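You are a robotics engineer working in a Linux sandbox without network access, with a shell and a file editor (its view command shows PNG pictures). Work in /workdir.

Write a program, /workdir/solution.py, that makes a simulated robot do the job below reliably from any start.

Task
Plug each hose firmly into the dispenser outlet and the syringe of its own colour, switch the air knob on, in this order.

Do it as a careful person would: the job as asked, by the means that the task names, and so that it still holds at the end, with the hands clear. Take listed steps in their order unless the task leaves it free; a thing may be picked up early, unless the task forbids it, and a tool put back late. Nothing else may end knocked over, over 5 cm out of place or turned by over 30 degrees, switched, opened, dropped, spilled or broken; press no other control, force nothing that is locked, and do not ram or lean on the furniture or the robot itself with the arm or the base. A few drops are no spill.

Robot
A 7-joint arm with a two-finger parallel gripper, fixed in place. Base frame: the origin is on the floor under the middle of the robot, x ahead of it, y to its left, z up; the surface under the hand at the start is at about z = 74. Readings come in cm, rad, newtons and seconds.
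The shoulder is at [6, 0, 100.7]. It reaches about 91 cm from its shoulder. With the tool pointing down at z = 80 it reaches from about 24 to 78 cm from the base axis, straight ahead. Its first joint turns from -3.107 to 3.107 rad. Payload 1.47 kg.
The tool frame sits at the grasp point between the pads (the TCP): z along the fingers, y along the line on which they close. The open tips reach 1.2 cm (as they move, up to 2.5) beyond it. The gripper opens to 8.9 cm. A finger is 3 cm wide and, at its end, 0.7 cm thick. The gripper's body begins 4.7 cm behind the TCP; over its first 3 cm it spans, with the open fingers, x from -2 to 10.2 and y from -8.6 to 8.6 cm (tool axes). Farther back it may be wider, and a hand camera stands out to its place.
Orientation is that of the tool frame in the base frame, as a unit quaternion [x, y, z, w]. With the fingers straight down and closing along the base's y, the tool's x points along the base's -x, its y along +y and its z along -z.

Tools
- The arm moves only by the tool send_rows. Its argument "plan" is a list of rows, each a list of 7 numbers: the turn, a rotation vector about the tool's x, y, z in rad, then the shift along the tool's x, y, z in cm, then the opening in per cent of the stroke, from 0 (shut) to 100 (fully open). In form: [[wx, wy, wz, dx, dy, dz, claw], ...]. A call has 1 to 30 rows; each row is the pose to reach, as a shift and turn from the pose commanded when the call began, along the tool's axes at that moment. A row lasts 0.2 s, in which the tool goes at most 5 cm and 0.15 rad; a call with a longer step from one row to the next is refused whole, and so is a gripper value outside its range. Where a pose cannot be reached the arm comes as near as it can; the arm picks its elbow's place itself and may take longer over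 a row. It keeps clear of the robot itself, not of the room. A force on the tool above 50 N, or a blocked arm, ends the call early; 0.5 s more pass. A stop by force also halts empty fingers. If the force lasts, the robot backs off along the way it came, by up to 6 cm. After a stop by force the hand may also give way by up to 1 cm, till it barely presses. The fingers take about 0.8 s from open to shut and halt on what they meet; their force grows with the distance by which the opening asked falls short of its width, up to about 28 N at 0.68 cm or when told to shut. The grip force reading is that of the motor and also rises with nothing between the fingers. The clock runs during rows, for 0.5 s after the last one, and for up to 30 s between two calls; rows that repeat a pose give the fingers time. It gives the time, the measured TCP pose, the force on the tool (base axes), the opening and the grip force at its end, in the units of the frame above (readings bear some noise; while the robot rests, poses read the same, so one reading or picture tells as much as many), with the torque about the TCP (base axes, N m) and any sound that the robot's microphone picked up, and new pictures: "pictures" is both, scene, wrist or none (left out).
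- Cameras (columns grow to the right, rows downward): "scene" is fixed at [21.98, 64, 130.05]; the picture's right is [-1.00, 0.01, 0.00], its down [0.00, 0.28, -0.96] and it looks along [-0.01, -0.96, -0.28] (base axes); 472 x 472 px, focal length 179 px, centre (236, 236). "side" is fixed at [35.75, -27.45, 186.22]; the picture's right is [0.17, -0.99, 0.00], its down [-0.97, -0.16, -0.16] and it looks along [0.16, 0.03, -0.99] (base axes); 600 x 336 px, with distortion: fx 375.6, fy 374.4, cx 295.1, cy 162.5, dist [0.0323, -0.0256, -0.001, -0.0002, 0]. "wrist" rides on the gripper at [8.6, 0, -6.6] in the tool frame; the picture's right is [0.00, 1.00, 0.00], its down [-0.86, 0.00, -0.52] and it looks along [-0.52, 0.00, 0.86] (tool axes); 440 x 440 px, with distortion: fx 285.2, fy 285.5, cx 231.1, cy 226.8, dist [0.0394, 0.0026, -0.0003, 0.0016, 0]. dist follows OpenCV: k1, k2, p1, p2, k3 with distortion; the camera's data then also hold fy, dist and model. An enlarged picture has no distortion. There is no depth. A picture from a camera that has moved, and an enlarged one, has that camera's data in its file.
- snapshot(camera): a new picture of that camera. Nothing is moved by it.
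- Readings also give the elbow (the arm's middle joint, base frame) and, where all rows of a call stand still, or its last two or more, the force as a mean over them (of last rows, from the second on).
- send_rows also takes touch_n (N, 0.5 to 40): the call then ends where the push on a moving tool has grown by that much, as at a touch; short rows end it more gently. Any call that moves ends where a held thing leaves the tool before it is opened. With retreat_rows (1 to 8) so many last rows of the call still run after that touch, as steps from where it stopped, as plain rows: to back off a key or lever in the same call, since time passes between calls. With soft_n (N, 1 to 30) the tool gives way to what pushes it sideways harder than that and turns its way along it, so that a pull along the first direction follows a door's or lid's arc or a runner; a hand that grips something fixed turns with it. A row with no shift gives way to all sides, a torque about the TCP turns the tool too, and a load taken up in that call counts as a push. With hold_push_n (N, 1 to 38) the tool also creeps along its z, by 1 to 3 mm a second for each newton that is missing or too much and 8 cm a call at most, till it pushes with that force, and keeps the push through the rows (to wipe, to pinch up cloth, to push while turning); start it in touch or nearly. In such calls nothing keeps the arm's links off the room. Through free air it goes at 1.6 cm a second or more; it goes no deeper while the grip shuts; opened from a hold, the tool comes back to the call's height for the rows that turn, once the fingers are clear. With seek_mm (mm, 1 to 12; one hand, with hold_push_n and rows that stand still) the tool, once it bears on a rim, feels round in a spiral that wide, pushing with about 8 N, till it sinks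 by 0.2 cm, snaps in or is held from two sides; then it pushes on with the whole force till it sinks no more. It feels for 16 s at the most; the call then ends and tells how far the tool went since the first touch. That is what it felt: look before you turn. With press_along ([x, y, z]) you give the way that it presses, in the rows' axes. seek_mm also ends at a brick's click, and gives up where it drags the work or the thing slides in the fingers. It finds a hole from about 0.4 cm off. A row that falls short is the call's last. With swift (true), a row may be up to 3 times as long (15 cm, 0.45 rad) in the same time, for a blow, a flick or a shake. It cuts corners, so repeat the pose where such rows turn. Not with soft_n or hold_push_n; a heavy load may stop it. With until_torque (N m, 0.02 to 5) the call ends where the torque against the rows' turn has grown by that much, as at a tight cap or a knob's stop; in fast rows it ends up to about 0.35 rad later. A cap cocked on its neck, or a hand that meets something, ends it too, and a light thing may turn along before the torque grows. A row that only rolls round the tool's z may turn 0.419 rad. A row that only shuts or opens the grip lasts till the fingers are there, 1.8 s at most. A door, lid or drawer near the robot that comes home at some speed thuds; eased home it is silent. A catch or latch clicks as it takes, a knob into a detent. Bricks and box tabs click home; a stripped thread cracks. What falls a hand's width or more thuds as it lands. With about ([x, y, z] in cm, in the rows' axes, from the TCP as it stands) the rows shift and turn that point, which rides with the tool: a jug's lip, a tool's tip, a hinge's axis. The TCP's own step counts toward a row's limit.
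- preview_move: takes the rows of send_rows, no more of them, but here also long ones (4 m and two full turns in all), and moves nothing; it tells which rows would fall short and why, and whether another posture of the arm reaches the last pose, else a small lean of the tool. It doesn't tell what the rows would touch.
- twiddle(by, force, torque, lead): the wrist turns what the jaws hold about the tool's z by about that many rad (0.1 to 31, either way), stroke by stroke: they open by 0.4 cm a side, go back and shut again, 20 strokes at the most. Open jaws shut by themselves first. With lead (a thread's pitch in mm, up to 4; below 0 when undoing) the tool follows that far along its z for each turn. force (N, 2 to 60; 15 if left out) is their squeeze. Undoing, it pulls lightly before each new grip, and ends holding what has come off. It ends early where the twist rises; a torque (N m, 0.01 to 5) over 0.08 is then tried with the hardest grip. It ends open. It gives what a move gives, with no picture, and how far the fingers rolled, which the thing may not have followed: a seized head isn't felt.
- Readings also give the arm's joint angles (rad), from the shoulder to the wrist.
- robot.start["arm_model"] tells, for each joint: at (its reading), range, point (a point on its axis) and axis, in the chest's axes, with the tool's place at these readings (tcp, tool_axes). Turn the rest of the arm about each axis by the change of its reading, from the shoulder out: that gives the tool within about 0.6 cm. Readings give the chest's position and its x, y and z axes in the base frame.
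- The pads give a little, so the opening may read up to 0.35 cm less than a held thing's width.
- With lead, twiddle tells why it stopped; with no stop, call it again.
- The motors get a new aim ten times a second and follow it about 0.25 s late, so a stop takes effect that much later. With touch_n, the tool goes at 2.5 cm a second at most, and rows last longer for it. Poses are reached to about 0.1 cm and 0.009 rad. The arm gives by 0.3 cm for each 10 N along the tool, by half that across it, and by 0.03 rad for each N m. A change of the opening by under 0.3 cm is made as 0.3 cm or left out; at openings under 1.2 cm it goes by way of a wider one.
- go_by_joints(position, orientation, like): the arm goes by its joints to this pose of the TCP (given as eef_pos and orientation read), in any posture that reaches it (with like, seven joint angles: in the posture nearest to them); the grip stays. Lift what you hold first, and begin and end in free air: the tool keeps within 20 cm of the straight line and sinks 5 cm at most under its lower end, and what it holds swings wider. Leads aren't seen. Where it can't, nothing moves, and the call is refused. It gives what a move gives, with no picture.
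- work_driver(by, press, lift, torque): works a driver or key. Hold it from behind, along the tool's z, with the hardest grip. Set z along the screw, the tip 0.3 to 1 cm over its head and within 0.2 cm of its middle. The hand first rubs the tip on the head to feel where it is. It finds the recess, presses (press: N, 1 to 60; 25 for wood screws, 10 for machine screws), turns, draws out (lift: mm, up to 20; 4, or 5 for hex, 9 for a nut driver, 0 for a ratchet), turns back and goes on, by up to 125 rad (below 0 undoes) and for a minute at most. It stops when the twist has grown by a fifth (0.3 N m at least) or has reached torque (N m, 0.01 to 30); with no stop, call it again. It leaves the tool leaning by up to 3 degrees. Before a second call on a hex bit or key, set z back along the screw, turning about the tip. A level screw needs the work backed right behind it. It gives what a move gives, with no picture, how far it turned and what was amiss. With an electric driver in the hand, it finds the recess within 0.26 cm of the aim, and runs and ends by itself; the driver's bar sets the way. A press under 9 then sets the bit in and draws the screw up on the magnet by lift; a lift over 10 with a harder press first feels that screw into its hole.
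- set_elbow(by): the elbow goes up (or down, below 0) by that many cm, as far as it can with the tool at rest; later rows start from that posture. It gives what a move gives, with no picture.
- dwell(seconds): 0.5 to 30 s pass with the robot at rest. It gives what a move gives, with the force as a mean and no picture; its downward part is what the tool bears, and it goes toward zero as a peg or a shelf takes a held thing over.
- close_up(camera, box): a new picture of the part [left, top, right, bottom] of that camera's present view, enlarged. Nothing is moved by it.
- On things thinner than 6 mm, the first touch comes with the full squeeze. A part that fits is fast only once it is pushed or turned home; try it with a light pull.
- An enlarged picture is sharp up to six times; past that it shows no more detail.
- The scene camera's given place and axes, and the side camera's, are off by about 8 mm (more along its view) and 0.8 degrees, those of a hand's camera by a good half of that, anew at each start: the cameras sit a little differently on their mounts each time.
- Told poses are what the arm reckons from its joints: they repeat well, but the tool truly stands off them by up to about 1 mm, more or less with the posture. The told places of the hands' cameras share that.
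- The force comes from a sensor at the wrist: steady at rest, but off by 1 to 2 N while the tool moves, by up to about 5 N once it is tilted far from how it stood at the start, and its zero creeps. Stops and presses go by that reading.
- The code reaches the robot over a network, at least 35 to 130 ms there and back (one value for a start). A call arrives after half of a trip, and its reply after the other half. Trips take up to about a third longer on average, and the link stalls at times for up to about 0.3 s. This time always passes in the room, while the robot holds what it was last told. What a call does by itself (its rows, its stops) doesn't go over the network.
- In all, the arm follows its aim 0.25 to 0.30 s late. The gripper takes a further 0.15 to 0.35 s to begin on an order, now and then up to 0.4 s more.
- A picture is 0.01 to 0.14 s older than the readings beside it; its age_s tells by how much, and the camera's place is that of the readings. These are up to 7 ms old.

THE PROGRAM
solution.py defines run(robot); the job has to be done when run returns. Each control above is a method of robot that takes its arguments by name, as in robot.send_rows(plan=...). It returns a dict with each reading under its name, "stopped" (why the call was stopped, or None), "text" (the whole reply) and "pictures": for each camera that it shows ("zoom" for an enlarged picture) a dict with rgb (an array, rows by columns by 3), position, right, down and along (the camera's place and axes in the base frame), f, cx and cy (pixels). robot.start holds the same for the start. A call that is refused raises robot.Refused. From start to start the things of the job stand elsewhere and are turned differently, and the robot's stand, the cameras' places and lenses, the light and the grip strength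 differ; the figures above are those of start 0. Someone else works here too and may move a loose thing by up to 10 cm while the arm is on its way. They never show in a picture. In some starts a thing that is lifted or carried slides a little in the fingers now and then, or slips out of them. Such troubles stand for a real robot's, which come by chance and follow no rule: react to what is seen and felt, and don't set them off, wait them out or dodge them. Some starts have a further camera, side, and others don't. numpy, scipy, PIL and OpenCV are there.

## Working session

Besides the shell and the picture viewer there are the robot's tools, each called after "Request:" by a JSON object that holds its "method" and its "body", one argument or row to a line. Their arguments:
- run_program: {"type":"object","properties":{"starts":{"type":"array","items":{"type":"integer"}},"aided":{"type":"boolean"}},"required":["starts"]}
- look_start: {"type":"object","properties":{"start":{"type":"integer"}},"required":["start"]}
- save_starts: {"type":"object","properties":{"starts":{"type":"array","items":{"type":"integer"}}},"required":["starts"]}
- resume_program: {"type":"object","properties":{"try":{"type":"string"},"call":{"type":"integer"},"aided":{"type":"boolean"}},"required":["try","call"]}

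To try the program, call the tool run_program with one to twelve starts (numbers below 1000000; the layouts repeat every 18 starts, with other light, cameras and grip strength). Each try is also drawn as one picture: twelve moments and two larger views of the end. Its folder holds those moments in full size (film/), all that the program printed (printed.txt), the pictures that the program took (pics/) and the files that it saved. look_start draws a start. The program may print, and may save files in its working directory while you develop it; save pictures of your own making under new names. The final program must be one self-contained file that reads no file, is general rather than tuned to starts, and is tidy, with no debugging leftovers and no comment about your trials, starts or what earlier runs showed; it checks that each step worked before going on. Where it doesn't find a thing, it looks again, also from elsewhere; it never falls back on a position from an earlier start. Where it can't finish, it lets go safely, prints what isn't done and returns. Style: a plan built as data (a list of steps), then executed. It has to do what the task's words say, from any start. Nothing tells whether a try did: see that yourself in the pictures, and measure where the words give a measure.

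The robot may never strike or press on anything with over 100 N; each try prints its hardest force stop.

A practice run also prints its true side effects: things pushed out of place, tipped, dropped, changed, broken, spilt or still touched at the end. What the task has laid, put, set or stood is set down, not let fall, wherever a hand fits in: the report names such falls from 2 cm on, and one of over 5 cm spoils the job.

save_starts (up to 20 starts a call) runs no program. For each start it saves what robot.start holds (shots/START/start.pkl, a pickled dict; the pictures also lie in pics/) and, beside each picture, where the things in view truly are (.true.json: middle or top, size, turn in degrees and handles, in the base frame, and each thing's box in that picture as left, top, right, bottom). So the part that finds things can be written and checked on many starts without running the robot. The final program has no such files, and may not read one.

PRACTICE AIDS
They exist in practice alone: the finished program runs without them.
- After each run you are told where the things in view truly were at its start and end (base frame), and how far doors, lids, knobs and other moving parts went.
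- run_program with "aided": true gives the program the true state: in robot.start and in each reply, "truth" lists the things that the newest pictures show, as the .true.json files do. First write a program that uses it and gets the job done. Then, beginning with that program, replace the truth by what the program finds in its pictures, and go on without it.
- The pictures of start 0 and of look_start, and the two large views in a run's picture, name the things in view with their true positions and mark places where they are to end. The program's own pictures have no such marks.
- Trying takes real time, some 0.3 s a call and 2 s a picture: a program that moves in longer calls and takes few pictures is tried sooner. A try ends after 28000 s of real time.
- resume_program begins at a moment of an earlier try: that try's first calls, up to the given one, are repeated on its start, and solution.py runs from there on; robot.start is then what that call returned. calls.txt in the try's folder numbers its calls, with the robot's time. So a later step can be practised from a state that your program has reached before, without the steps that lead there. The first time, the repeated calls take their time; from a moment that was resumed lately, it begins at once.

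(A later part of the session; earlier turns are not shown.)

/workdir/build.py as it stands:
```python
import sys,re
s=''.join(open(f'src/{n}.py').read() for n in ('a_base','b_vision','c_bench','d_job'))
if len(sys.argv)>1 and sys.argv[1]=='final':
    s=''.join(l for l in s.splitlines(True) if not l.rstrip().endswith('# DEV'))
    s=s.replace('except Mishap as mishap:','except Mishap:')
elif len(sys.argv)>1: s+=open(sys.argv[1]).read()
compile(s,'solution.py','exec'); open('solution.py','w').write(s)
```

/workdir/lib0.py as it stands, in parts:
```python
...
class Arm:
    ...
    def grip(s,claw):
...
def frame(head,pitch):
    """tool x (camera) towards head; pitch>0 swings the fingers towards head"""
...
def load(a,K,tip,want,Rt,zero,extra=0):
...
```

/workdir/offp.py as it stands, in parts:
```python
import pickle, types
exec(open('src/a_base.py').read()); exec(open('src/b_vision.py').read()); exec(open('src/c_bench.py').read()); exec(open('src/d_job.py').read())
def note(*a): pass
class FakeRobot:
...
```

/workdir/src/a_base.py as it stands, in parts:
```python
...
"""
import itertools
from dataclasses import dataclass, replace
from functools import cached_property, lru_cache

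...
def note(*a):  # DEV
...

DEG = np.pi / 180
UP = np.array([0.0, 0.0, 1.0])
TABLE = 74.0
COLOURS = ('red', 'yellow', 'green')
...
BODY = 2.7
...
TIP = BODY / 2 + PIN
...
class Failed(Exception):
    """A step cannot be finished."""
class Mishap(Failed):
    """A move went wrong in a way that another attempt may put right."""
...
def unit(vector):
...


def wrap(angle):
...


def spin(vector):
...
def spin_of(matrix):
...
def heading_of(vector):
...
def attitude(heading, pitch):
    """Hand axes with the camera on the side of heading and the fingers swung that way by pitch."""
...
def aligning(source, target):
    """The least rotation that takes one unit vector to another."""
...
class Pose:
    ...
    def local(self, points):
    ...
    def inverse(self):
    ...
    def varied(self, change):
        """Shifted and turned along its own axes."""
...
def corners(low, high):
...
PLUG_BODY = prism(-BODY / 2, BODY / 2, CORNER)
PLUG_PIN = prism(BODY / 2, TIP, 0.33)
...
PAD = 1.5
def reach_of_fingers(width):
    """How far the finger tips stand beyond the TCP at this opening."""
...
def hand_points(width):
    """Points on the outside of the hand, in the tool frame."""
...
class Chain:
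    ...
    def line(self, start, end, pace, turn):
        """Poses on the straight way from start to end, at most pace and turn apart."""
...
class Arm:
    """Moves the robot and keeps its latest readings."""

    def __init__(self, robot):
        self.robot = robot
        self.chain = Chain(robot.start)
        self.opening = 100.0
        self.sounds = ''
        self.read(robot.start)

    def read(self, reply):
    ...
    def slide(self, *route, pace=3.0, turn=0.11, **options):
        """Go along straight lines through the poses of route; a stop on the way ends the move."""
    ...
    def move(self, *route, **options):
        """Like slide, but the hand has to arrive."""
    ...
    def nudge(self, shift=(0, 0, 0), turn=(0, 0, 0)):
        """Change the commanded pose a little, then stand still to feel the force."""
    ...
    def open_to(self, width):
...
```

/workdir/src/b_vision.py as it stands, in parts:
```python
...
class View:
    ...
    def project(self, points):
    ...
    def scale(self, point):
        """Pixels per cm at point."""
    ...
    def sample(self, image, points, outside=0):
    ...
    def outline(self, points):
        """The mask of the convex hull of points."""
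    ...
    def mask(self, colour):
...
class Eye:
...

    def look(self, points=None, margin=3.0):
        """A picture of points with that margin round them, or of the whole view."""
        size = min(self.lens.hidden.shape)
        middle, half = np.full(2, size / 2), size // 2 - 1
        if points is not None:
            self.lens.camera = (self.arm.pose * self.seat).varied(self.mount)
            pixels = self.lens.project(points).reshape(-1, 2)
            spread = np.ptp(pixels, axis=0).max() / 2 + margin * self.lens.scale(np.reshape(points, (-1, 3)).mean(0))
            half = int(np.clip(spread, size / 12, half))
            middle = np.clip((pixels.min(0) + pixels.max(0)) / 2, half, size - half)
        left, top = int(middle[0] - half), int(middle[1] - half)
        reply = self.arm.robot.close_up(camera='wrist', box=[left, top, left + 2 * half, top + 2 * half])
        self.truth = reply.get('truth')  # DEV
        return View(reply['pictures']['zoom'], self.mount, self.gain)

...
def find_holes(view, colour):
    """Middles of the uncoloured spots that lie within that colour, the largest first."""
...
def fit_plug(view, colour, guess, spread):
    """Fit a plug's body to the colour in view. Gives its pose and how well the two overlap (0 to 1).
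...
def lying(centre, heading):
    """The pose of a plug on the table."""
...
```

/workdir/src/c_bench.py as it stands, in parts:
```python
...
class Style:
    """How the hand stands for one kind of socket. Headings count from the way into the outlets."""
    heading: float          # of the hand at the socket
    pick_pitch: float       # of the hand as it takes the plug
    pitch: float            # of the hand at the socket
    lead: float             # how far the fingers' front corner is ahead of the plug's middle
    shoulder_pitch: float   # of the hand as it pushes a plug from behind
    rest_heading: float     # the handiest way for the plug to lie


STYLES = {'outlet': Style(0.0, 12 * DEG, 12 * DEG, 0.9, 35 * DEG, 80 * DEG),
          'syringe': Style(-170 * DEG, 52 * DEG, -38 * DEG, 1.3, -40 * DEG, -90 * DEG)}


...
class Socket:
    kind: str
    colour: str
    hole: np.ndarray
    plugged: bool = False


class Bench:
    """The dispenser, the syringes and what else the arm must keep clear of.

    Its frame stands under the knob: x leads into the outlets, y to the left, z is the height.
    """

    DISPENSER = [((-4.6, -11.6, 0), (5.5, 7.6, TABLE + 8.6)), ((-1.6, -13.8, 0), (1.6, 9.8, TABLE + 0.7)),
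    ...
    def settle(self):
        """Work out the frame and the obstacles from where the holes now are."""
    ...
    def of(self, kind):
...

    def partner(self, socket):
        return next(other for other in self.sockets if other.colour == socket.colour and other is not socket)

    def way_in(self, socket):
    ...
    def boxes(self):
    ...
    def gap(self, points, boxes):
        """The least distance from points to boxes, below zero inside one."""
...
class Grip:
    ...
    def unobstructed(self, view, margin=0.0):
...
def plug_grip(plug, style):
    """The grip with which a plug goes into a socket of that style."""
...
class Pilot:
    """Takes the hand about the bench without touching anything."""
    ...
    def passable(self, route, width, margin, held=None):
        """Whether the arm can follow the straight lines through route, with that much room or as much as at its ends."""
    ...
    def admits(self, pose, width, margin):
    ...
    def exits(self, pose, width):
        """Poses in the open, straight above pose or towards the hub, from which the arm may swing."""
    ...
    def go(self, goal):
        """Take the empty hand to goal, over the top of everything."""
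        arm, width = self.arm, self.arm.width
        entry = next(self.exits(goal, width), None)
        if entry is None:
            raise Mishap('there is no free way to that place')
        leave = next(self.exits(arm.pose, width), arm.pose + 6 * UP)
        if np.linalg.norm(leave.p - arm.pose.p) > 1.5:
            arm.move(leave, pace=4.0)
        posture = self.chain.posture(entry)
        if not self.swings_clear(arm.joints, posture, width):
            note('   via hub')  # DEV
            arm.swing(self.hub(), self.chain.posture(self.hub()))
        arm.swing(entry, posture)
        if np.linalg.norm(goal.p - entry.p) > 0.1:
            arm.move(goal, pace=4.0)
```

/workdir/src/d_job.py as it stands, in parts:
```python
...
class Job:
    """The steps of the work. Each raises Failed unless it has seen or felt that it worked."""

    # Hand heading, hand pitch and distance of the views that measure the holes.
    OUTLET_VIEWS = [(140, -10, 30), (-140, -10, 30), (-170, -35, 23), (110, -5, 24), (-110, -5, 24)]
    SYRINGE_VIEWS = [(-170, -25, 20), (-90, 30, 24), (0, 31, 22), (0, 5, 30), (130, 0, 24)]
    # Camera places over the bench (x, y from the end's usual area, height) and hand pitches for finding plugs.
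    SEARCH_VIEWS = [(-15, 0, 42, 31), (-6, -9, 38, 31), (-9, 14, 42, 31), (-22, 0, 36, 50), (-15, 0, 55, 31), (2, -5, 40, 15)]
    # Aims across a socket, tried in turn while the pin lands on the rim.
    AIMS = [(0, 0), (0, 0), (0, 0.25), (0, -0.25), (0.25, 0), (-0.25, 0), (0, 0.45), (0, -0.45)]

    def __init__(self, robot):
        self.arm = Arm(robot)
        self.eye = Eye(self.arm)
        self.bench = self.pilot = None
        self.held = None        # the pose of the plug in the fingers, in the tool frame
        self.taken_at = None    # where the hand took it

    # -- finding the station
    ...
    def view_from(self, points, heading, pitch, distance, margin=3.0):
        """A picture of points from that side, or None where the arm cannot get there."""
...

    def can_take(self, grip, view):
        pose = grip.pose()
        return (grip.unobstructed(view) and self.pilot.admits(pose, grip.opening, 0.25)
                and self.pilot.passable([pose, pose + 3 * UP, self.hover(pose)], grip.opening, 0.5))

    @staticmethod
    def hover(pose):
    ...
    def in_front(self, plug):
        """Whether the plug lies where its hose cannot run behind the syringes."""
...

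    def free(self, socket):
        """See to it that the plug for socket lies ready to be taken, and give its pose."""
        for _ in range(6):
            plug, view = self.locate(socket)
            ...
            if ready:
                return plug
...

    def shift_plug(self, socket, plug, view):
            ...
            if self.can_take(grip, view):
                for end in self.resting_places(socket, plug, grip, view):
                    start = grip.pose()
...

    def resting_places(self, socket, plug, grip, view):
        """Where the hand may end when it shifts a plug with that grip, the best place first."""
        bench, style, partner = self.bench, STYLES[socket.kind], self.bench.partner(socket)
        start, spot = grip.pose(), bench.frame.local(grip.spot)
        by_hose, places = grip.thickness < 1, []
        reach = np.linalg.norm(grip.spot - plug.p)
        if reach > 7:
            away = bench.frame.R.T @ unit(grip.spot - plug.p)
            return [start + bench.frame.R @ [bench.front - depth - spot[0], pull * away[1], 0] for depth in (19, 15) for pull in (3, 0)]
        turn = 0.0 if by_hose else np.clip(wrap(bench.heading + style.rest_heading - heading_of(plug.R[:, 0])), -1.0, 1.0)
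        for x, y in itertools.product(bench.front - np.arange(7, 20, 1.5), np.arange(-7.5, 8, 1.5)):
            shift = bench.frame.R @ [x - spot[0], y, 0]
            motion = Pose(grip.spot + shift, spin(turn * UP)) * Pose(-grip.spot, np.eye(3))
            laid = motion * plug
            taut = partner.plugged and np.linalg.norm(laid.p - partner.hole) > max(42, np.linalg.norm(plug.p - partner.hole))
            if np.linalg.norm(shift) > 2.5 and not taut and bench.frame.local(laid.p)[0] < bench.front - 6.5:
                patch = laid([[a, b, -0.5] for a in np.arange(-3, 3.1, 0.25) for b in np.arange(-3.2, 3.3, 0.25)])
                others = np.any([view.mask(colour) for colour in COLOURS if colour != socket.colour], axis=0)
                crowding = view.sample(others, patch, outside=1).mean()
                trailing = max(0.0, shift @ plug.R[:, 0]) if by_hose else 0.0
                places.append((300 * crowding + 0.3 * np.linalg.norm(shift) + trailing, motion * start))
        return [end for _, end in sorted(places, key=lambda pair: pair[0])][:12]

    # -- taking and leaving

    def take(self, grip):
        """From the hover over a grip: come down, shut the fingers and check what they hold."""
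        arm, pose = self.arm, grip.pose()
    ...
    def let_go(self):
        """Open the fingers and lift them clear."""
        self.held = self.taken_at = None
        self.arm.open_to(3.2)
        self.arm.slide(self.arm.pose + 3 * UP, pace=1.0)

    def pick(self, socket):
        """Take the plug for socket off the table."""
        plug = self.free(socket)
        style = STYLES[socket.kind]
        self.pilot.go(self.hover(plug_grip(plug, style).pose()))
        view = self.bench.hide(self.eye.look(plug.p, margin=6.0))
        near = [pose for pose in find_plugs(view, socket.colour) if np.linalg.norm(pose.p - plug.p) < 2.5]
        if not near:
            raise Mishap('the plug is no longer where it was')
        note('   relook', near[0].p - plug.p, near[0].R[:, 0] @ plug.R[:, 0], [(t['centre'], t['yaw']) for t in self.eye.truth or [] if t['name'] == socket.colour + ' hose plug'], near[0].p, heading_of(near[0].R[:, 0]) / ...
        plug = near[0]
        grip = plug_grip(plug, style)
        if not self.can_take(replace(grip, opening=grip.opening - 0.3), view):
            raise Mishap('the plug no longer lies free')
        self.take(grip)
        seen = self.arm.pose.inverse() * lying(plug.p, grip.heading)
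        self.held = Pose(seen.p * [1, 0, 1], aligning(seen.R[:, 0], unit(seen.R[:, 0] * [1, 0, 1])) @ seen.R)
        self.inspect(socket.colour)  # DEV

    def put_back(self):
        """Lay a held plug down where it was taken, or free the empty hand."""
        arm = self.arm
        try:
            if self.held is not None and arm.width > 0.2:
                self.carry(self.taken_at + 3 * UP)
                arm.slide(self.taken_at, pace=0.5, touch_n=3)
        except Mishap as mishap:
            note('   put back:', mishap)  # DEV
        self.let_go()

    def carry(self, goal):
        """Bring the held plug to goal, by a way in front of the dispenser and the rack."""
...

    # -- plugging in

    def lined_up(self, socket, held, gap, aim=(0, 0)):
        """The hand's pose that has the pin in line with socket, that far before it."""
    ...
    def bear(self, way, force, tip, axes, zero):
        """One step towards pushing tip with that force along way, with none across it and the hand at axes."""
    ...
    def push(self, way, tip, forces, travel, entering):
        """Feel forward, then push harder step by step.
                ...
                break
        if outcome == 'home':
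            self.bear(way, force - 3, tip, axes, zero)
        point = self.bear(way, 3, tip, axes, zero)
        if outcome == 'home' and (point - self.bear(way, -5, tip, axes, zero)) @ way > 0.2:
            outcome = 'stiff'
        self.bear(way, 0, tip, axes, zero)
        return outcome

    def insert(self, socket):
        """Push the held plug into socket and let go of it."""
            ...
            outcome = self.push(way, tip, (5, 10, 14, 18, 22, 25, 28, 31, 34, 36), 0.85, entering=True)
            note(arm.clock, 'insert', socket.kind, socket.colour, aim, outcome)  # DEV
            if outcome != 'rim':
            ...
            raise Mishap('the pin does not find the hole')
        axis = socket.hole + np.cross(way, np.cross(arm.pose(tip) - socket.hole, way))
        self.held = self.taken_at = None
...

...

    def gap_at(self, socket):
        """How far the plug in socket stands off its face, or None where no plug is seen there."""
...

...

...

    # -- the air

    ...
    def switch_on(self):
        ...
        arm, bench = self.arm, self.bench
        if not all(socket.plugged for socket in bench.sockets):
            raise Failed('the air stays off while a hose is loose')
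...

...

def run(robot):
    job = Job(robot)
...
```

```bash
cd /workdir && cp -r src src_v1 && python - <<'EOF'
s=open('src/b_vision.py').read()
s=s.replace('''    def look(self, points=None, margin=3.0):''','''    def hand_in(self, view):
        """Where the hand stood when view was taken."""
        return view.told * self.seat.inverse()

    def look(self, points=None, margin=3.0):''')
open('src/b_vision.py','w').write(s)

s=open('src/c_bench.py').read()
s=s.replace('''    shoulder_pitch: float   # of the hand as it pushes a plug from behind
''','''    shoulder_pitch: float   # of the hand as it pushes a plug from behind
    overhang: float         # how far the fingers' front corner then reaches past the plug's axis
''')
s=s.replace('''STYLES = {'outlet': Style(0.0, 12 * DEG, 12 * DEG, 0.9, 35 * DEG, 80 * DEG),
          'syringe': Style(-170 * DEG, 52 * DEG, -38 * DEG, 1.3, -40 * DEG, -90 * DEG)}
''','''STYLES = {'outlet': Style(0.0, 12 * DEG, 12 * DEG, 0.9, 3 * DEG, 0.75, 80 * DEG),
          'syringe': Style(-170 * DEG, 52 * DEG, -38 * DEG, 1.3, -38 * DEG, 0.1, -80 * DEG)}
''')
s=s.replace('''    hole: np.ndarray
    plugged: bool = False
''','''    hole: np.ndarray
    state: str = 'empty'    # then 'started' with a plug part way in, then 'home'

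    @property
    def plugged(self):
        return self.state != 'empty'

    def __str__(self):
        return f'{self.colour} {self.kind}'
''')
s=s.replace('''    def partner(self, socket):''','''    def ranked(self, kind):
        """The sockets of that kind, from the one nearest to the other kind outwards."""
        middle = np.mean([socket.hole for socket in self.sockets], axis=0)
        return sorted(self.of(kind), key=lambda socket: np.linalg.norm(socket.hole - middle))

    def partner(self, socket):''')
s=s.replace('''        arm, width = self.arm, self.arm.width
        entry''','''        arm, width = self.arm, self.arm.width
        if np.linalg.norm(goal.p - arm.pose.p) < 0.3 and np.linalg.norm(spin_of(goal.R @ arm.pose.R.T)) < 0.02:
            return
        entry''')
open('src/c_bench.py','w').write(s)

s=open('src/d_job.py').read()
a=s.index('    def resting_places'); b=s.index('    # -- taking and leaving')
s=s[:a]+'''    def resting_places(self, socket, plug, grip, view):
        """Where the hand may end when it shifts a plug with that grip, the best place first."""
        bench, style, partner = self.bench, STYLES[socket.kind], self.bench.partner(socket)
        start, spot = grip.pose(), bench.frame.local(grip.spot)
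        if np.linalg.norm(grip.spot - plug.p) > 7:
            away = bench.frame.R.T @ unit(grip.spot - plug.p)
            for depth, pull in itertools.product((19, 15), (3, 0)):
                yield start + bench.frame.R @ [bench.front - depth - spot[0], pull * away[1], 0]
            return
        by_hose, places = grip.thickness < 1, []
        turn = 0.0 if by_hose else np.clip(wrap(bench.heading + style.rest_heading - heading_of(plug.R[:, 0])), -1.0, 1.0)
        others = np.any([view.mask(colour) for colour in COLOURS if colour != socket.colour], axis=0)
        patch = np.array([[a, b, -0.5] for a in np.arange(-3, 3.1, 0.25) for b in np.arange(-3.2, 3.3, 0.25)])
        for x, y in itertools.product(bench.front - np.arange(7, 20, 1.5), np.arange(-7.5, 8, 1.5)):
            shift = bench.frame.R @ [x - spot[0], y, 0]
            motion = Pose(grip.spot + shift, spin(turn * UP)) * Pose(-grip.spot, np.eye(3))
            laid = motion * plug
            taut = partner.plugged and np.linalg.norm(laid.p - partner.hole) > max(42, np.linalg.norm(plug.p - partner.hole))
            if np.linalg.norm(shift) > 2.5 and not taut and bench.frame.local(laid.p)[0] < bench.front - 6.5:
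                crowding = view.sample(others, laid(patch), outside=1).mean()
                trailing = max(0.0, shift @ plug.R[:, 0]) if by_hose else 0.0
                places.append((300 * crowding + 0.3 * np.linalg.norm(shift) + trailing, motion))
        for _, motion in sorted(places, key=lambda pair: pair[0])[:40]:
            if self.has_room(plug_grip(motion * plug, style), 1.2):
                yield motion * start

'''+s[b:]
s=s.replace('''    def can_take(self, grip, view):
        pose = grip.pose()
        return (grip.unobstructed(view) and self.pilot.admits(pose, grip.opening, 0.25)
                and self.pilot.passable([pose, pose + 3 * UP, self.hover(pose)], grip.opening, 0.5))
''','''    def has_room(self, grip, margin=0.25):
        """Whether the hand can come down to grip, with that margin to the dispenser and the rack."""
        pose = grip.pose()
        return (self.bench.gap(pose(hand_points(grip.opening)), self.bench.boxes()) > margin
                and self.pilot.admits(pose, grip.opening, 0.25)
                and self.pilot.passable([pose, pose + 3 * UP, self.hover(pose)], grip.opening, 0.5))

    def can_take(self, grip, view):
        return grip.unobstructed(view) and self.has_room(grip)
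''')
s=s.replace("for end in self.resting_places(socket, plug, grip, view):","for end in itertools.islice(self.resting_places(socket, plug, grip, view), 8):")
s=s.replace('''        self.taken_at = None    # where the hand took it
''','''        self.match = 0.0        # how well that pose fitted the picture when the plug was taken
        self.taken_at = None    # where the hand took it
''')
a=s.index("        seen = self.arm.pose.inverse() * lying(plug.p, grip.heading)"); b=s.index("    # -- plugging in")
s=s[:a]+'''        self.held = self.between_pads(self.arm.pose.inverse() * lying(plug.p, grip.heading))
        self.held, self.match = self.fit_held(self.view_of_hand(), socket.colour, self.held, self.STEADY)
        if self.match < 0.92:
            raise Mishap('the plug does not sit as it should')

    def put_back(self):
        """Lay a held plug down where it was taken, and free the hand."""
        arm = self.arm
        try:
            if self.held is not None and arm.width > 0.2:
                if np.linalg.norm(arm.pose.p - self.taken_at.p) > 4:
                    self.carry(self.taken_at + 3 * UP)
                arm.slide(self.taken_at, pace=0.5, touch_n=3)
        except Mishap as mishap:
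            note('   put back:', mishap)  # DEV
            self.lower()
        self.let_go()

    def lower(self):
        """Take the hand back from the sockets and down until it meets something."""
        arm, bench = self.arm, self.bench
        back = max(0.0, bench.frame.local(arm.pose.p)[0] - bench.front + 12)
        arm.slide(arm.pose + UP, arm.pose + UP - back * bench.frame.R[:, 0], pace=1.0, touch_n=12)
        lowest = arm.pose(hand_points(round(arm.width, 1)))[:, 2].min()
        arm.slide(arm.pose - (lowest - TABLE - 0.5) * UP, pace=0.5, touch_n=4)

    def ways(self, low, high):
        """Ways for a held plug from low over the table to high before a socket, the plainest first."""
        bench, ways = self.bench, []
        turning = self.arm.chain.line(low, high, 100, 0.05)
        for back, rise in itertools.product((6, 10, 3), (3, 7)):
            before = high + bench.frame.R @ [-back, 0, rise if high.p[2] < TABLE + 12 else rise - 3]
            ways.append((abs(back - 6) + rise, [before]))
            for share, x, y, z in itertools.product((0.15, 0.5, 0.85), (-4, 0, 4), (0, 5, 10), (-3, 2)):
                middle = Pose((low.p + before.p) / 2 + bench.frame.R @ [x, y, z], turning[int(share * len(turning))].R)
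                ways.append((abs(back - 6) + rise + 3 + abs(x) + y + 6 * abs(share - 0.5), [middle, before]))
        return [[low, *way, high] for _, way in sorted(ways, key=lambda pair: pair[0])]

    def carry(self, goal):
        """Bring the held plug to goal, by a way in front of the dispenser and the rack."""
        arm = self.arm
        start = arm.pose + max(0.0, TABLE + 5.5 - arm.pose.p[2]) * UP
        if np.linalg.norm(goal.p - self.taken_at.p) < 4:
            routes = [way[::-1] for way in self.ways(goal, start)]
        else:
            routes = self.ways(start, goal)
        for route in routes:
            if self.pilot.passable(route, arm.width, 1.2, self.held):
                note('   carry', routes.index(route), [self.bench.frame.local(p.p) for p in route])  # DEV
                return arm.move(*route, pace=2.0, turn=0.08)
        raise Mishap('there is no free way for the plug')

    @staticmethod
    def between_pads(held):
        """The nearest pose of a plug that two flat pads allow."""
        return Pose(held.p * [1, 0, 1], aligning(held.R[:, 0], unit(held.R[:, 0] * [1, 0, 1])) @ held.R)

    def view_of_hand(self):
        """A picture of the held plug, with the fingers blanked out."""
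        view = self.eye.look((self.arm.pose * self.held)(np.vstack([PLUG_BODY, PLUG_PIN])), margin=0.9)
        width = self.arm.width
        finger = corners((-1.6, width / 2 - 0.1, -3), (1.6, 2.5, reach_of_fingers(width)))
        for side in (1, -1):
            view.hidden |= view.outline(self.eye.hand_in(view)(finger * [1, side, 1]))
        view.hidden |= view.image.max(2) < 25
        return view

    def fit_held(self, view, colour, guess, spread):
        hand = self.eye.hand_in(view)
        pose, match = fit_plug(view, colour, hand * guess, spread)
        change = (hand * self.held).inverse() * pose  # DEV
        note('   inspect', change.p, spin_of(change.R) / DEG, round(match, 3), self.arm.width, 'tip', change([TIP, 0, 0]) - [TIP, 0, 0])  # DEV
        pickle.dump((view.image.astype(np.float16), view.focal, view.centre, view.camera.p, view.camera.R, (hand * self.held).p, (hand * self.held).R, pose.p, pose.R, colour, self.arm.width, hand.p, hand.R), open(f'hand_{int(self.arm.clock):04d}.pkl', 'wb'))  # DEV
        return self.between_pads(hand.inverse() * pose), match

    def inspect(self, colour):
        """How the plug sits in the fingers now: as it was taken, or as it is seen to have slid."""
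        if self.arm.width < 1.3:
            raise Mishap('the plug has slipped out')
        view = self.view_of_hand()
        held, match = self.fit_held(view, colour, self.held, self.STEADY)
        if np.linalg.norm(held.p - self.held.p) < 0.07 and match > self.match - 0.02:
            return self.held
        rolls = (0.0,) if self.arm.width > 1.64 else (0.5, 0.25, -0.25)
        fits = [self.fit_held(view, colour, held.varied(np.array([0, 0, 0, roll, pitch, 0])), self.SLID)
                for roll in rolls for pitch in (0, -0.2, 0.2)]
        held, match = max(fits, key=lambda fit: fit[1])
        if match < 0.93:
            raise Mishap('the plug does not sit as it should')
        return held

'''+s[b:]
s=s.replace('''    AIMS = [''','''    AIMS = [''').replace('''
    def __init__(self, robot):
        self.arm = Arm(robot)''','''    # Doubt in the pose of a held plug, along and about its axes.
    STEADY = np.array([0.3, 0.05, 0.002, 0.002, 0.002, 0.002])
    SLID = np.array([0.4, 0.05, 0.25, 0.1, 0.1, 0.01])

    def __init__(self, robot):
        self.arm = Arm(robot)''')
s=s.replace('''        if outcome == 'home':
            self.bear(way, force - 3, tip, axes, zero)
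        point = self.bear(way, 3, tip, axes, zero)
        if outcome == 'home' and (point - self.bear(way, -5, tip, axes, zero)) @ way > 0.2:
            outcome = 'stiff'
        self.bear(way, 0, tip, axes, zero)
        return outcome
''','''        for force in (force - 3, 4, 0, -4, 0) if outcome == 'home' else (4, 0):
            self.bear(way, force, tip, axes, zero)
        return 'stiff' if 'pop' in arm.sounds else outcome
''')
a=s.index("        axis = socket.hole + np.cross(way"); b=s.index("    def gap_at")
s=s[:a]+'''        self.held = self.taken_at = None
        socket.state = 'home' if outcome == 'home' else 'started'
        arm.open_to(3.2)

    def push_from_behind(self, socket):
        """Take the ferrule of a plug that is part way in, and push on the plug's shoulder."""
        arm, style, way = self.arm, STYLES[socket.kind], self.bench.way_in(socket)
        axes = self.bench.attitude(style.heading, style.shoulder_pitch)
        corner = axes @ [PAD, 0, reach_of_fingers(0.8)]
        past = unit(axes[:, 2] - (axes[:, 2] @ way) * way)
        pose = Pose(socket.hole - (BODY + 0.65) * way + style.overhang * past - corner, axes)
        beside = pose + 1.8 * way
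        if np.linalg.norm(beside.p - arm.pose.p) > 3:
            self.pilot.go(self.hover(beside))
            arm.open_to(3.2)
            arm.move(beside - 4 * axes[:, 2])
        arm.move(beside, pose, pace=0.8, turn=0.06)
        arm.nudge(pose.p - arm.pose.p)
        arm.open_to(0)
        note('   ferrule', arm.width)  # DEV
        self.dbg = socket.hole  # DEV
        outcome = 'rim'
        if arm.width > 0.5:
            outcome = self.push(way, arm.pose.local(socket.hole), (8, 15, 22, 27, 31, 35, 38, 41, 44), 1.0, entering=False)
        note(arm.clock, 'behind', socket, outcome)  # DEV
        arm.open_to(3.2)
        if outcome == 'home':
            socket.state = 'home'

    def withdraw(self):
        """Back the open fingers away from a plug."""
        arm = self.arm
        arm.slide(arm.pose - 4 * arm.pose.R[:, 2], arm.pose + 10 * unit(0.4 * UP - arm.pose.R[:, 2]), pace=1.5)

'''+s[b:]
a=s.index("    def gap_at"); b=s.index("    # -- the air")
s=s[:a]+'''    def examine(self, socket):
        """Look at socket, and correct its state where the pictures show the plug home, standing off or absent."""
        seated, gaps = self.bench.seated(socket), []
        for place in self.PLUG_VIEWS[socket.kind]:
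            view = self.view_from(seated.p, *place)
            if view is None:
                continue
            view.hidden |= view.outline(seated(corners((1.0, -2.0, -2.0), (4.0, 2.0, 2.0)))) | (view.image.max(2) < 25)
            fits = [fit_plug(view, socket.colour, seated.varied(np.array([-0.2, 0, 0, roll, 0, 0])), self.SEATED) for roll in (0, 0.5)]
            pose, match = max(fits, key=lambda fit: fit[1])
            note('   gap', socket, seated.local(pose.p), round(match, 2))  # DEV
            pickle.dump((view.image.astype(np.float16), view.focal, view.centre, view.camera.p, view.camera.R, seated.p, seated.R, pose.p, pose.R, socket.colour, 0), open(f'gap_{int(self.arm.clock):04d}.pkl', 'wb'))  # DEV
            if match > 0.7:
                gaps.append(-seated.local(pose.p)[0])
                if gaps[-1] < 0.2:
                    break
        if gaps:
            socket.state = 'home' if min(gaps) < 0.2 else 'started'
        elif self.bare(socket):
            socket.state = 'empty'

    def bare(self, socket):
        """Whether the hole of socket is to be seen."""
        for place in (self.OUTLET_VIEWS if socket.kind == 'outlet' else self.SYRINGE_VIEWS)[:3]:
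            view = self.view_from(socket.hole, *place)
            for pixel in find_holes(view, socket.colour) if view else []:
                if np.linalg.norm(pixel - view.project(socket.hole)) < 0.3 * view.scale(socket.hole):
                    return True
        return False

    def plug_in(self, kind, rank):
        """Bring a plug of its colour home in a socket."""
        socket, reason = self.bench.ranked(kind)[rank], 'it stays short of home'
        for _ in range(8):
            if socket.state == 'home':
                return
            try:
                if socket.state == 'empty':
                    self.pick(socket)
                    self.insert(socket)
                if socket.state == 'started':
                    self.push_from_behind(socket)
                self.withdraw()
                if socket.state == 'started':
                    self.examine(socket)
            except Mishap as mishap:
                note(self.arm.clock, 'MISHAP', mishap)  # DEV
                reason = str(mishap)
                self.put_back()
        if socket.state != 'home':
            raise Failed(f'no plug is in the {socket}: {reason}')

    def check_plugs(self):
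        """Look at all six plugs and put right those that are not home."""
        for _ in range(3):
            for socket in self.bench.sockets:
                self.examine(socket)
            if all(socket.state == 'home' for socket in self.bench.sockets):
                return
            for kind, rank in itertools.product(STYLES, range(len(COLOURS))):
                self.plug_in(kind, rank)

'''+s[b:]
s=s.replace('''    # Camera places over the bench''','''    PLUG_VIEWS = {'outlet': [(0, 31, 24), (30, 38, 24), (-30, 38, 24)],
                  'syringe': [(-170, -38, 20), (-150, -38, 20), (-178, -30, 24)]}
    # Camera places over the bench''')
s=s.replace('''    SLID = np.array([0.4, 0.05, 0.25, 0.1, 0.1, 0.01])
''','''    SLID = np.array([0.4, 0.05, 0.25, 0.1, 0.1, 0.01])
    SEATED = np.array([0.4, 0.08, 0.08, 0.3, 0.04, 0.04])
''')
s=s.replace("note(arm.clock, 'insert', socket.kind, socket.colour, aim, outcome)","note(arm.clock, 'insert', socket, aim, outcome)")
s=s.replace('''        if not all(socket.plugged for socket in bench.sockets):''','''        if not all(socket.state == 'home' for socket in bench.sockets):''')
s=s.replace('''    def free(self, socket):
        """See to it''','''    def lay_free(self, kind, rank):
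        self.free(self.bench.ranked(kind)[rank])

    def free(self, socket):
        """See to it''')
a=s.index("def run(robot):")
s=s[:a]+'''# ---------------------------------------------------------------------------- the plan

@dataclass(frozen=True)
class Step:
    aim: str
    action: object
    arguments: tuple = ()
    vital: bool = False     # nothing after it can be done without it


def make_plan():
    ranks = list(enumerate(('first', 'second', 'third')))
    return [Step('find the dispenser and the syringes', Job.find_station, vital=True),
            Step('measure the holes and the knob', Job.measure_holes, vital=True),
            *[Step(f'lay the plug for the {name} syringe free', Job.lay_free, ('syringe', rank)) for rank, name in ranks],
            *[Step(f'plug the {name} {kind}', Job.plug_in, (kind, rank)) for kind in STYLES for rank, name in ranks],
            Step('check all plugs', Job.check_plugs),
            Step('switch the air on', Job.switch_on),
            Step('take the hand clear', Job.stand_clear)]


def perform(job, step):
    """Do one step, again after a mishap. Gives None, or why it could not be done."""
    for _ in range(3):
        try:
            return step.action(job, *step.arguments)
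        except Failed as failure:
            note(job.arm.clock, 'FAILED', step.aim, failure)  # DEV
            reason = failure
        with suppress(Failed):
            job.put_back()
        if not isinstance(reason, Mishap):
            break
    return reason


def run(robot):
    job, plan = Job(robot), make_plan()
    for index, step in enumerate(plan):
        reason = perform(job, step)
        if reason is not None:
            print(f'Not done: {step.aim} ({reason}).')
            if step.vital:
                print('Not begun:', '; '.join(later.aim for later in plan[index + 1:]) + '.')
                return
'''
open('src/d_job.py','w').write(s)
s=open('src/a_base.py').read()
s=s.replace("import itertools\n","import itertools\nfrom contextlib import suppress\n")
open('src/a_base.py','w').write(s)
EOF
python build.py && cat > t17.py <<'EOF'
# offline planner check over all layouts
import time,sys
exec(open('offp.py').read())
L=pickle.load(open('layouts.pkl','rb'))
def layjob(n):
    job=Job(FakeRobot(n)); l=L[n%18]; T=Pose(np.array([l['knob'][0],l['knob'][1],0.]),spin(np.radians(l['yaw'])*UP))
    job.bench=Bench(T([0,0,84.65]),{'green':T([-4.55,-20.85,88.45]),'red':T([-4.55,-27.4,88.45]),'yellow':T([-4.55,-33.95,88.45])},job.arm.chain.shoulder)
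    job.bench.sockets+=[Socket('outlet',c,T([-4.56,v,78.53])) for c,v in (('red',3.47),('yellow',-2.37),('green',-8.22))]
    job.bench.settle(); job.pilot=Pilot(job.arm,job.bench); return job,l,T
if __name__=='__main__':
  for n in range(18):
    job,l,T=layjob(n); b=job.bench; out=[]; t0=time.time()
    for kind in STYLES:
        for s in b.ranked(kind):
            c,p,h=[x for x in l['plugs'] if x[0]==s.colour[0] and (x[1][1]>-15)==(kind=='outlet')][0]
            plug=lying(T([*p,0]),b.heading+h*DEG); g=plug_grip(plug,STYLES[kind]); tag=''
            if not (job.in_front(plug) and job.has_room(g)):
                tag='*'
                for u in (-12,-14,-16,-18,-20):
                    plug=lying(T([u,p[1],0]),b.heading+STYLES[kind].rest_heading); g=plug_grip(plug,STYLES[kind])
                    if job.has_room(g,1.2): tag=f'*{u}'; break
                else: tag='*NONE'
            pose=g.pose(); held=pose.inverse()*plug; goal=job.lined_up(s,held,2.5); start=pose+max(0,TABLE+5.5-pose.p[2])*UP
            ok=next((i for i,r in enumerate(job.ways(start,goal)) if job.pilot.passable(r,1.7,1.2,held)),None)
            adm=job.pilot.admits(job.lined_up(s,held,-0.5),1.7,0)
            ex=next(job.pilot.exits(job.hover(pose),2.7),None) is not None
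            s.state='home'
            out.append(f'{s.colour[0]}{tag}:{ok}{"" if adm else " NOADM"}{"" if ex else " NOEXIT"}')
    print(n,out,round(time.time()-t0,1),flush=True)
EOF
python t17.py
```

```text
0 ['g:0', 'y:0', 'r:0', 'g*-12:12', 'r:0', 'y:0'] 0.8
1 ['g:0', 'y:0', 'r*-12:0', 'g:0', 'r*-12:7', 'y:0'] 0.8
2 ['g*-12:0', 'y:0', 'r:0', 'g:0', 'r:5', 'y:21'] 1.3
3 ['g:0', 'y:0', 'r:0', 'g:0', 'r:7', 'y:86'] 2.0
4 ['g:0', 'y:0', 'r:0', 'g*-12:12', 'r:7', 'y:1'] 1.0
5 ['g:0', 'y:0', 'r:0', 'g*-12:12', 'r:0', 'y:86'] 2.4
6 ['g:0', 'y:0', 'r*-18:0', 'g:0', 'r*-12:28', 'y*-12:166'] 4.0
7 ['g*-12:0', 'y:0', 'r*-12:0', 'g*-12:12', 'r*-12:7', 'y:21'] 1.4
8 ['g:0', 'y*-12:0', 'r:0', 'g:0', 'r:5', 'y:21'] 1.0
9 ['g:0', 'y:0', 'r*-12:0', 'g:0', 'r:28', 'y:0'] 1.0
10 ['g:0', 'y*-12:0', 'r:0', 'g:0', 'r:0', 'y:86'] 1.9
11 ['g*-12:0', 'y:0', 'r:0', 'g:0', 'r*-14:2', 'y:0'] 0.7
12 ['g:0', 'y:0', 'r*-12:0', 'g:12', 'r*-14:2', 'y:21'] 1.4
13 ['g:0', 'y:0', 'r:0', 'g:0', 'r:1', 'y:143'] 3.5
14 ['g:0', 'y:0', 'r:0', 'g:0', 'r:1', 'y:1'] 0.7
15 ['g*-12:0', 'y:0', 'r*-18:0', 'g:0', 'r*-12:28', 'y:21'] 1.5
16 ['g:0', 'y:0', 'r:0', 'g:1', 'r:0', 'y:21'] 1.0
17 ['g*-12:0', 'y:0', 'r:0', 'g*-12:12', 'r*-14:2', 'y:0'] 0.9
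```

Request:
{"method": "run_program", "body": {
  "starts": [1,3],
  "aided": true
}}

```text
start 1: the program ran to its end; ended at 540 s after 354 calls; force stops 0; side effects: none; picture: runs/016_start1/film.png
truly, at the start (base frame, cm): yellow hose middle [32.6, 34.3, 74.3]; yellow hose plug middle [15.9, 51.9, 74.7], turned 44.0 degrees; yellow hose plug middle [49.3, 16.8, 74.7], turned -136.0 degrees; green hose middle [34.9, 26.3, 74.3]; green hose plug middle [18.2, 43.9, 74.7], turned 43.0 degrees; green hose plug middle [51.5, 8.8, 74.7], turned -137.0 degrees; red hose middle [47.2, 34.7, 74.6]; red hose plug middle [30.3, 52.3, 74.7], turned 50.0 degrees; red hose plug middle [67.2, 20.9, 74.7], turned -130.0 degrees; air knob middle [39.4, 52.0, 84.2], turned to 0.0 degrees (shut 0.0, open 90.0)
truly, at the end (base frame, cm): yellow hose middle [45.4, 32.3, 83.0]; yellow hose plug middle [36.9, 46.1, 78.5], turned -44.0 degrees; yellow hose plug middle [60.1, 24.7, 89.7], turned 86.0 degrees; green hose middle [42.1, 32.4, 81.4]; green hose plug middle [41.0, 42.0, 78.5], turned -44.0 degrees; green hose plug middle [50.9, 33.9, 89.7], turned 84.0 degrees; red hose middle [41.9, 35.4, 83.5]; red hose plug middle [32.8, 50.2, 78.5], turned -44.0 degrees; red hose plug middle [55.5, 29.4, 89.7], turned 87.0 degrees; air knob middle [39.4, 52.0, 84.2], turned to 88.2 degrees (shut 0.0, open 90.0)
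truly, parts that move: air knob turns from 0 (shut) to 90 (open) degrees: 0 at the start, 0 to 90 on the way, 88.2 at the end
Not done: switch the air on (the knob does not reach ON).

start 3: the program ran to its end; ended at 501 s after 331 calls; force stops 0; side effects: none; picture: runs/016_start3/film.png
truly, at the start (base frame, cm): yellow hose middle [44.1, -32.9, 74.3]; yellow hose plug middle [41.5, -8.9, 74.7], turned 6.0 degrees; yellow hose plug middle [46.8, -57.0, 74.7], turned -174.0 degrees; green hose middle [50.7, -18.9, 74.3]; green hose plug middle [54.5, 5.0, 74.7], turned -10.0 degrees; green hose plug middle [46.4, -42.7, 74.7], turned 165.0 degrees; red hose middle [56.5, -29.7, 74.3]; red hose plug middle [57.7, -5.6, 74.7], turned -3.0 degrees; red hose plug middle [55.3, -54.0, 74.7], turned 177.0 degrees; air knob middle [69.6, -11.1, 84.2], turned to 0.0 degrees (shut 0.0, open 90.0)
truly, at the end (base frame, cm): yellow hose middle [60.3, -29.5, 83.6]; yellow hose plug middle [63.7, -13.5, 78.5], turned -89.0 degrees; yellow hose plug middle [65.0, -45.0, 89.7], turned 40.0 degrees; green hose middle [57.6, -26.9, 83.1]; green hose plug middle [63.7, -19.3, 78.5], turned -89.0 degrees; green hose plug middle [65.0, -31.9, 89.7], turned 43.0 degrees; red hose middle [60.6, -23.5, 83.2]; red hose plug middle [63.7, -7.7, 78.5], turned -89.0 degrees; red hose plug middle [65.0, -38.5, 89.7], turned 45.0 degrees; air knob middle [69.6, -11.1, 84.2], turned to 87.2 degrees (shut 0.0, open 90.0)
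truly, parts that move: air knob turns from 0 (shut) to 90 (open) degrees: 0 at the start, 0 to 90 on the way, 87.2 at the end
Not done: switch the air on (the knob does not reach ON).
```

```bash
cd /workdir; ls runs | tail -3
```

```text
015_start0
016_start1
016_start3
```

```bash
cd /workdir && grep -v '^      ' runs/016_start1/log.txt | cut -c1-170 | grep -v 'blob\|relook\|down \[' ; echo; grep -v '^      ' runs/016_start3/log.txt | cut -c1-170 | grep -v 'blob\|relook\|down \[' | tail -70
```

```text
station -12 [array([38.96, 51.27, 85.21])] None
station -30 [array([39.13, 51.66, 84.81])] {'red': array([54.85, 29.02, 89.04]), 'yellow': array([59.34, 24.44, 89.05]), 'green': array([50.37, 33.61, 88.98])}
   no view -170 -35 23
adjust [5 5 5 2 2 2] [ 0.27 -0.45  0.15] [-0.03 -0.29  0.18] miss [0.01 0.03]
adjust [5 5 5 2 2 2] [ 0.27 -0.45  0.15] [-0.03 -0.29  0.18] miss [0.01 0.03]
holes 44.294920337680786 [39.41 51.93 84.63] 
 [[ -4.29  -4.29  -4.28  -4.61  -4.6   -4.6 ]
 [-27.44 -33.96 -20.93   3.37  -2.43  -8.24]
 [ 88.44  88.42  88.47  78.52  78.51  78.49]]
59.9 free syringe green [-21.58 -39.29  74.79] -91 True True
59.9 free syringe red [ -1.99 -41.73  74.76] -86 False True
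   shift [ -8.43 -14.79  74.23] -91 0 0.45 [-15.17   2.92   0.  ]
   ! 71.3 stopped in row 8: the force on the tool changed by as much as was asked; the commanded pose now lies on the row's line, as far along as the tool got []
   width 0.35
   ! 82.8 stopped in row 6: the force on the tool changed by as much as was asked; the commanded pose now lies on the row's line, as far along as the tool got []
92.8 free syringe red [-10.28 -35.28  74.75] -63 True True
92.8 free syringe yellow [-17.49 -31.99  74.74] -92 True True
95.5 free outlet green [-20.78   9.25  74.77] 91 True True
   width 1.57
   inspect [-0.1   0.08 -0.  ] [-0.01  0.    0.01] 0.975 1.57 tip [-0.1   0.08 -0.  ]
   carry 0 [array([-20.62,   8.  ,  79.5 ]), array([-16.32,  -8.24,  83.88]), array([-10.32,  -8.24,  80.88])]
   inspect [ 0.01  0.06 -0.  ] [-0.02 -0.01 -0.02] 0.962 1.54 tip [ 0.01  0.05 -0.  ]
   ! 128.5 None ['heard: snap']
134.5 insert green outlet (0, 0) home
142.7 free outlet yellow [-16.77  16.39  74.73] 88 True True
   width 1.66
   inspect [-0.02  0.01 -0.  ] [ 0.   -0.03 -0.03] 0.989 1.66 tip [-0.02  0.01  0.  ]
   carry 0 [array([-16.9 ,  15.16,  79.5 ]), array([-16.41,  -2.43,  83.6 ]), array([-10.41,  -2.43,  80.6 ])]
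   inspect [-0.02  0.03 -0.  ] [ 0.   -0.05 -0.01] 0.984 1.73 tip [-0.02  0.02  0.  ]
   ! 175.5 None ['heard: snap']
181.6 insert yellow outlet (0, 0) home
189.6 free outlet red [-9.74  4.67 74.75] 49 False True
   shift [-9.88  4.52 74.75] 49 25 1.732 [-3.37  0.07  0.  ]
   width 1.66
214.8 free outlet red [-13.04   4.95  74.74] 74 True True
   width 1.66
   inspect [-0.07  0.01 -0.  ] [ 0.   -0.03 -0.02] 0.99 1.66 tip [-0.07  0.01  0.  ]
   carry 0 [array([-13.31,   3.88,  79.5 ]), array([-16.34,   3.37,  83.6 ]), array([-10.34,   3.37,  80.6 ])]
   inspect [-0.01  0.02 -0.  ] [ 0.01 -0.05 -0.01] 0.984 1.73 tip [-0.01  0.02  0.  ]
   ! 245.9 None ['heard: snap']
252.1 insert red outlet (0, 0) home
260.7 free syringe green [-21.53 -39.59  74.8 ] -93 True True
   width 1.66
   inspect [-0.01 -0.   -0.  ] [-0.    0.06  0.01] 0.982 1.66 tip [-0.01 -0.   -0.  ]
   carry 0 [array([-21.33, -38.05,  79.5 ]), array([-12.32, -21.29,  94.79]), array([ -6.32, -21.29,  94.79])]
   inspect [-0.02  0.   -0.  ] [-0.    0.06  0.01] 0.973 1.66 tip [-0.02  0.   -0.  ]
   ! 296.5 None ['heard: snap']
302.9 insert green syringe (0, 0) home
312.6 free syringe red [-10.27 -35.32  74.75] -65 True True
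   width 1.66
   inspect [-0.05  0.   -0.  ] [-0.    0.06 -0.  ] 0.978 1.66 tip [-0.05  0.   -0.  ]
   carry 12 [array([-10.85, -33.81,  79.5 ]), array([-15.61, -30.81,  84.13]), array([-12.36, -27.81,  94.75]), array([ -6.36, -27.81,  94.75])]
   inspect [-0.01  0.   -0.  ] [-0.    0.05  0.01] 0.973 1.66 tip [-0.01  0.   -0.  ]
355.1 insert red syringe (0, 0) stiff
   ferrule 0.7
   ! 368.3 None ['heard: snap']
374.6 behind red syringe home
383.7 free syringe yellow [-16.52 -36.57  74.74] -84 True True
   width 1.66
   inspect [-0.1  -0.01 -0.  ] [-0.    0.06 -0.  ] 0.973 1.66 tip [-0.1  -0.01 -0.  ]
   carry 21 [array([-16.61, -34.99,  79.5 ]), array([-14.49, -29.66,  84.12]), array([-12.38, -34.33,  94.73]), array([ -6.38, -34.33,  94.73])]
   inspect [-0.01  0.04 -0.  ] [-0.    0.07  0.  ] 0.973 1.66 tip [-0.01  0.04 -0.  ]
   ! 419.9 None ['heard: snap']
426.3 insert yellow syringe (0, 0) home
   gap red syringe [ 0.07  0.24 -0.02] 0.81
   gap yellow syringe [0.09 0.03 0.04] 0.99
   gap green syringe [ 0.32  0.14 -0.01] 0.79
   gap red outlet [ 0.05 -0.05 -0.  ] 1.0
   gap yellow outlet [ 0.14 -0.04 -0.  ] 1.0
   gap green outlet [ 0.17 -0.06 -0.  ] 1.0
   knob width 3.17 [-0.1   0.09 -0.04]
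   turned [0.2, -0.04, 0.51] [ 0.5 -0.3 -0.3] None
   left 5.657765847458028 42.842205591241495
   knob width 3.17 [-0.77  0.94 -0.34]
   ! 493.9 stopped in row 3: the torque grew by the amount asked; the commanded pose is now the measured one []
   turned [-0.38, -0.32, -0.02] [-1.   0.8  0. ] stopped in row 3: the torque grew by the amount asked; the commanded pose is now the measured one
   left 5.960566151305942 42.842205591241495
   knob width 3.14 [-0.14  0.22 -0.24]
   ! 510.7 stopped in row 3: the torque grew by the amount asked; the commanded pose is now the measured one []
   turned [-0.35, -0.17, 0.01] [-0.6  0.7 -0.1] stopped in row 3: the torque grew by the amount asked; the commanded pose is now the measured one
   left 7.372369895320523 42.842205591241495
   knob width 3.14 [-1.2   0.35 -0.24]
   ! 527.9 stopped in row 4: the torque grew by the amount asked; the commanded pose is now the measured one []
   turned [0.12, 0.04, -0.01] [-1.7  0.5 -0.3] stopped in row 4: the torque grew by the amount asked; the commanded pose is now the measured one
   left 6.682230900831306 42.842205591241495
534.9 FAILED switch the air on the knob does not reach ON

58.5 free syringe green [-23.17 -31.63  74.75] -105 True True
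58.5 free syringe red [-14.24 -42.98  74.77] -93 True True
58.5 free syringe yellow [-22.8  -46.05  74.75] -84 True True
61.0 free outlet green [-15.14  16.08  74.75] 81 True True
   width 1.68
   inspect [-0.11 -0.04  0.  ] [-0.   -0.   -0.03] 0.996 1.68 tip [-0.11 -0.04  0.  ]
   carry 0 [array([-15.37,  14.93,  79.5 ]), array([-16.3 ,  -8.29,  83.63]), array([-10.3 ,  -8.29,  80.63])]
   inspect [-0.01 -0.03 -0.  ] [-0.   -0.02 -0.01] 0.991 1.68 tip [-0.01 -0.03  0.  ]
   ! 94.4 None ['heard: snap']
100.9 insert green outlet (0, 0) home
109.4 free outlet yellow [-28.17   2.1   74.74] 92 True True
   width 1.68
   inspect [-0.14 -0.03  0.  ] [ 0.   -0.   -0.01] 0.996 1.68 tip [-0.14 -0.04  0.  ]
   carry 0 [array([-28.08,   0.94,  79.5 ]), array([-16.34,  -2.44,  83.57]), array([-10.34,  -2.44,  80.57])]
   inspect [-0.02 -0.04 -0.  ] [-0.   -0.02 -0.01] 0.993 1.68 tip [-0.02 -0.04  0.  ]
   ! 144.2 None ['heard: snap']
150.7 insert yellow outlet (0, 0) home
159.3 free outlet red [-11.89   5.43  74.74] 87 True True
   width 1.68
   inspect [-0.12 -0.03  0.  ] [ 0.   -0.   -0.01] 0.996 1.68 tip [-0.12 -0.03  0.  ]
   carry 0 [array([-11.98,   4.27,  79.5 ]), array([-16.39,   3.41,  83.66]), array([-10.39,   3.41,  80.66])]
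   inspect [-0.01 -0.03 -0.  ] [ 0.   -0.03  0.01] 0.991 1.72 tip [-0.01 -0.03  0.  ]
   ! 192.6 None ['heard: snap']
199.1 insert red outlet (0, 0) home
207.8 free syringe green [-22.28 -32.58  74.77] -86 True True
   width 1.68
   inspect [-0.09 -0.04 -0.  ] [-0.   -0.09 -0.01] 0.977 1.68 tip [-0.09 -0.04  0.  ]
   carry 0 [array([-22.29, -31.02,  79.5 ]), array([-12.59, -21.22,  94.71]), array([ -6.59, -21.22,  94.71])]
   inspect [-0.01 -0.03 -0.  ] [-0.   -0.09 -0.01] 0.979 1.68 tip [-0.01 -0.03  0.  ]
249.9 insert green syringe (0, 0) stiff
   ferrule 0.68
   ! 263.8 None ['heard: snap']
271.1 behind green syringe home
281.6 free syringe red [-13.81 -40.13  74.75] -87 True True
   width 1.68
   inspect [-0.08 -0.03 -0.  ] [-0.   -0.12  0.  ] 0.97 1.68 tip [-0.08 -0.03  0.  ]
   carry 5 [array([-13.76, -38.43,  79.5 ]), array([-16.46, -27.76,  94.65]), array([ -6.46, -27.76,  94.65])]
   inspect [-0.04 -0.03 -0.  ] [-0.   -0.09 -0.01] 0.981 1.68 tip [-0.04 -0.03  0.  ]
   ! 318.0 None ['heard: snap']
324.7 insert red syringe (0, 0) home
   via hub
336.9 free syringe yellow [-22.83 -40.78  74.75] -84 True True
   width 1.68
   inspect [-0.05 -0.03 -0.  ] [-0.   -0.12  0.01] 0.965 1.68 tip [-0.05 -0.03  0.  ]
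   carry 21 [array([-22.84, -39.  ,  79.5 ]), array([-17.72, -31.69,  84.14]), array([-12.6 , -34.37,  94.79]), array([ -6.6 , -34.37,  94.79])]
   inspect [-0.02 -0.03 -0.  ] [-0.   -0.11 -0.  ] 0.978 1.68 tip [-0.02 -0.03  0.  ]
   ! 373.8 None ['heard: snap']
380.7 insert yellow syringe (0, 0) home
   gap red syringe [0.13 0.06 0.02] 0.8
   gap yellow syringe [0.12 0.1  0.03] 0.99
   gap green syringe [ 0.37 -0.15  0.01] 0.85
   gap red outlet [ 0.12 -0.02  0.06] 0.99
   gap yellow outlet [0.16 0.03 0.02] 1.0
   gap green outlet [0.15 0.1  0.04] 1.0
   knob width 3.16 [-0.73 -0.31  0.9 ]
   turned [-0.14, 0.08, 0.42] [-1.  -0.5  1.2] None
   left 8.880726609114417 42.220841626308186
   knob width 3.16 [-0.37 -1.6   0.6 ]
   ! 451.8 stopped in row 3: the torque grew by the amount asked; the commanded pose is now the measured one []
   turned [-0.17, -0.03, -0.04] [-0.3 -1.2  0.6] stopped in row 3: the torque grew by the amount asked; the commanded pose is now the measured one
   left 8.899698200828906 42.220841626308186
   knob width 3.16 [-0.33 -0.92  0.8 ]
   ! 469.9 stopped in row 4: the torque grew by the amount asked; the commanded pose is now the measured one []
   turned [0.12, -0.18, 0.01] [-0.5 -1.8  0.5] stopped in row 4: the torque grew by the amount asked; the commanded pose is now the measured one
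   left 9.11533990429771 42.220841626308186
   knob width 3.16 [-0.64 -0.84  0.79]
   ! 488.1 stopped in row 4: the torque grew by the amount asked; the commanded pose is now the measured one []
   turned [0.01, -0.07, -0.02] [-0.4 -0.5  1. ] stopped in row 4: the torque grew by the amount asked; the commanded pose is now the measured one
   left 9.098207971016375 42.220841626308186
495.7 FAILED switch the air on the knob does not reach ON
```

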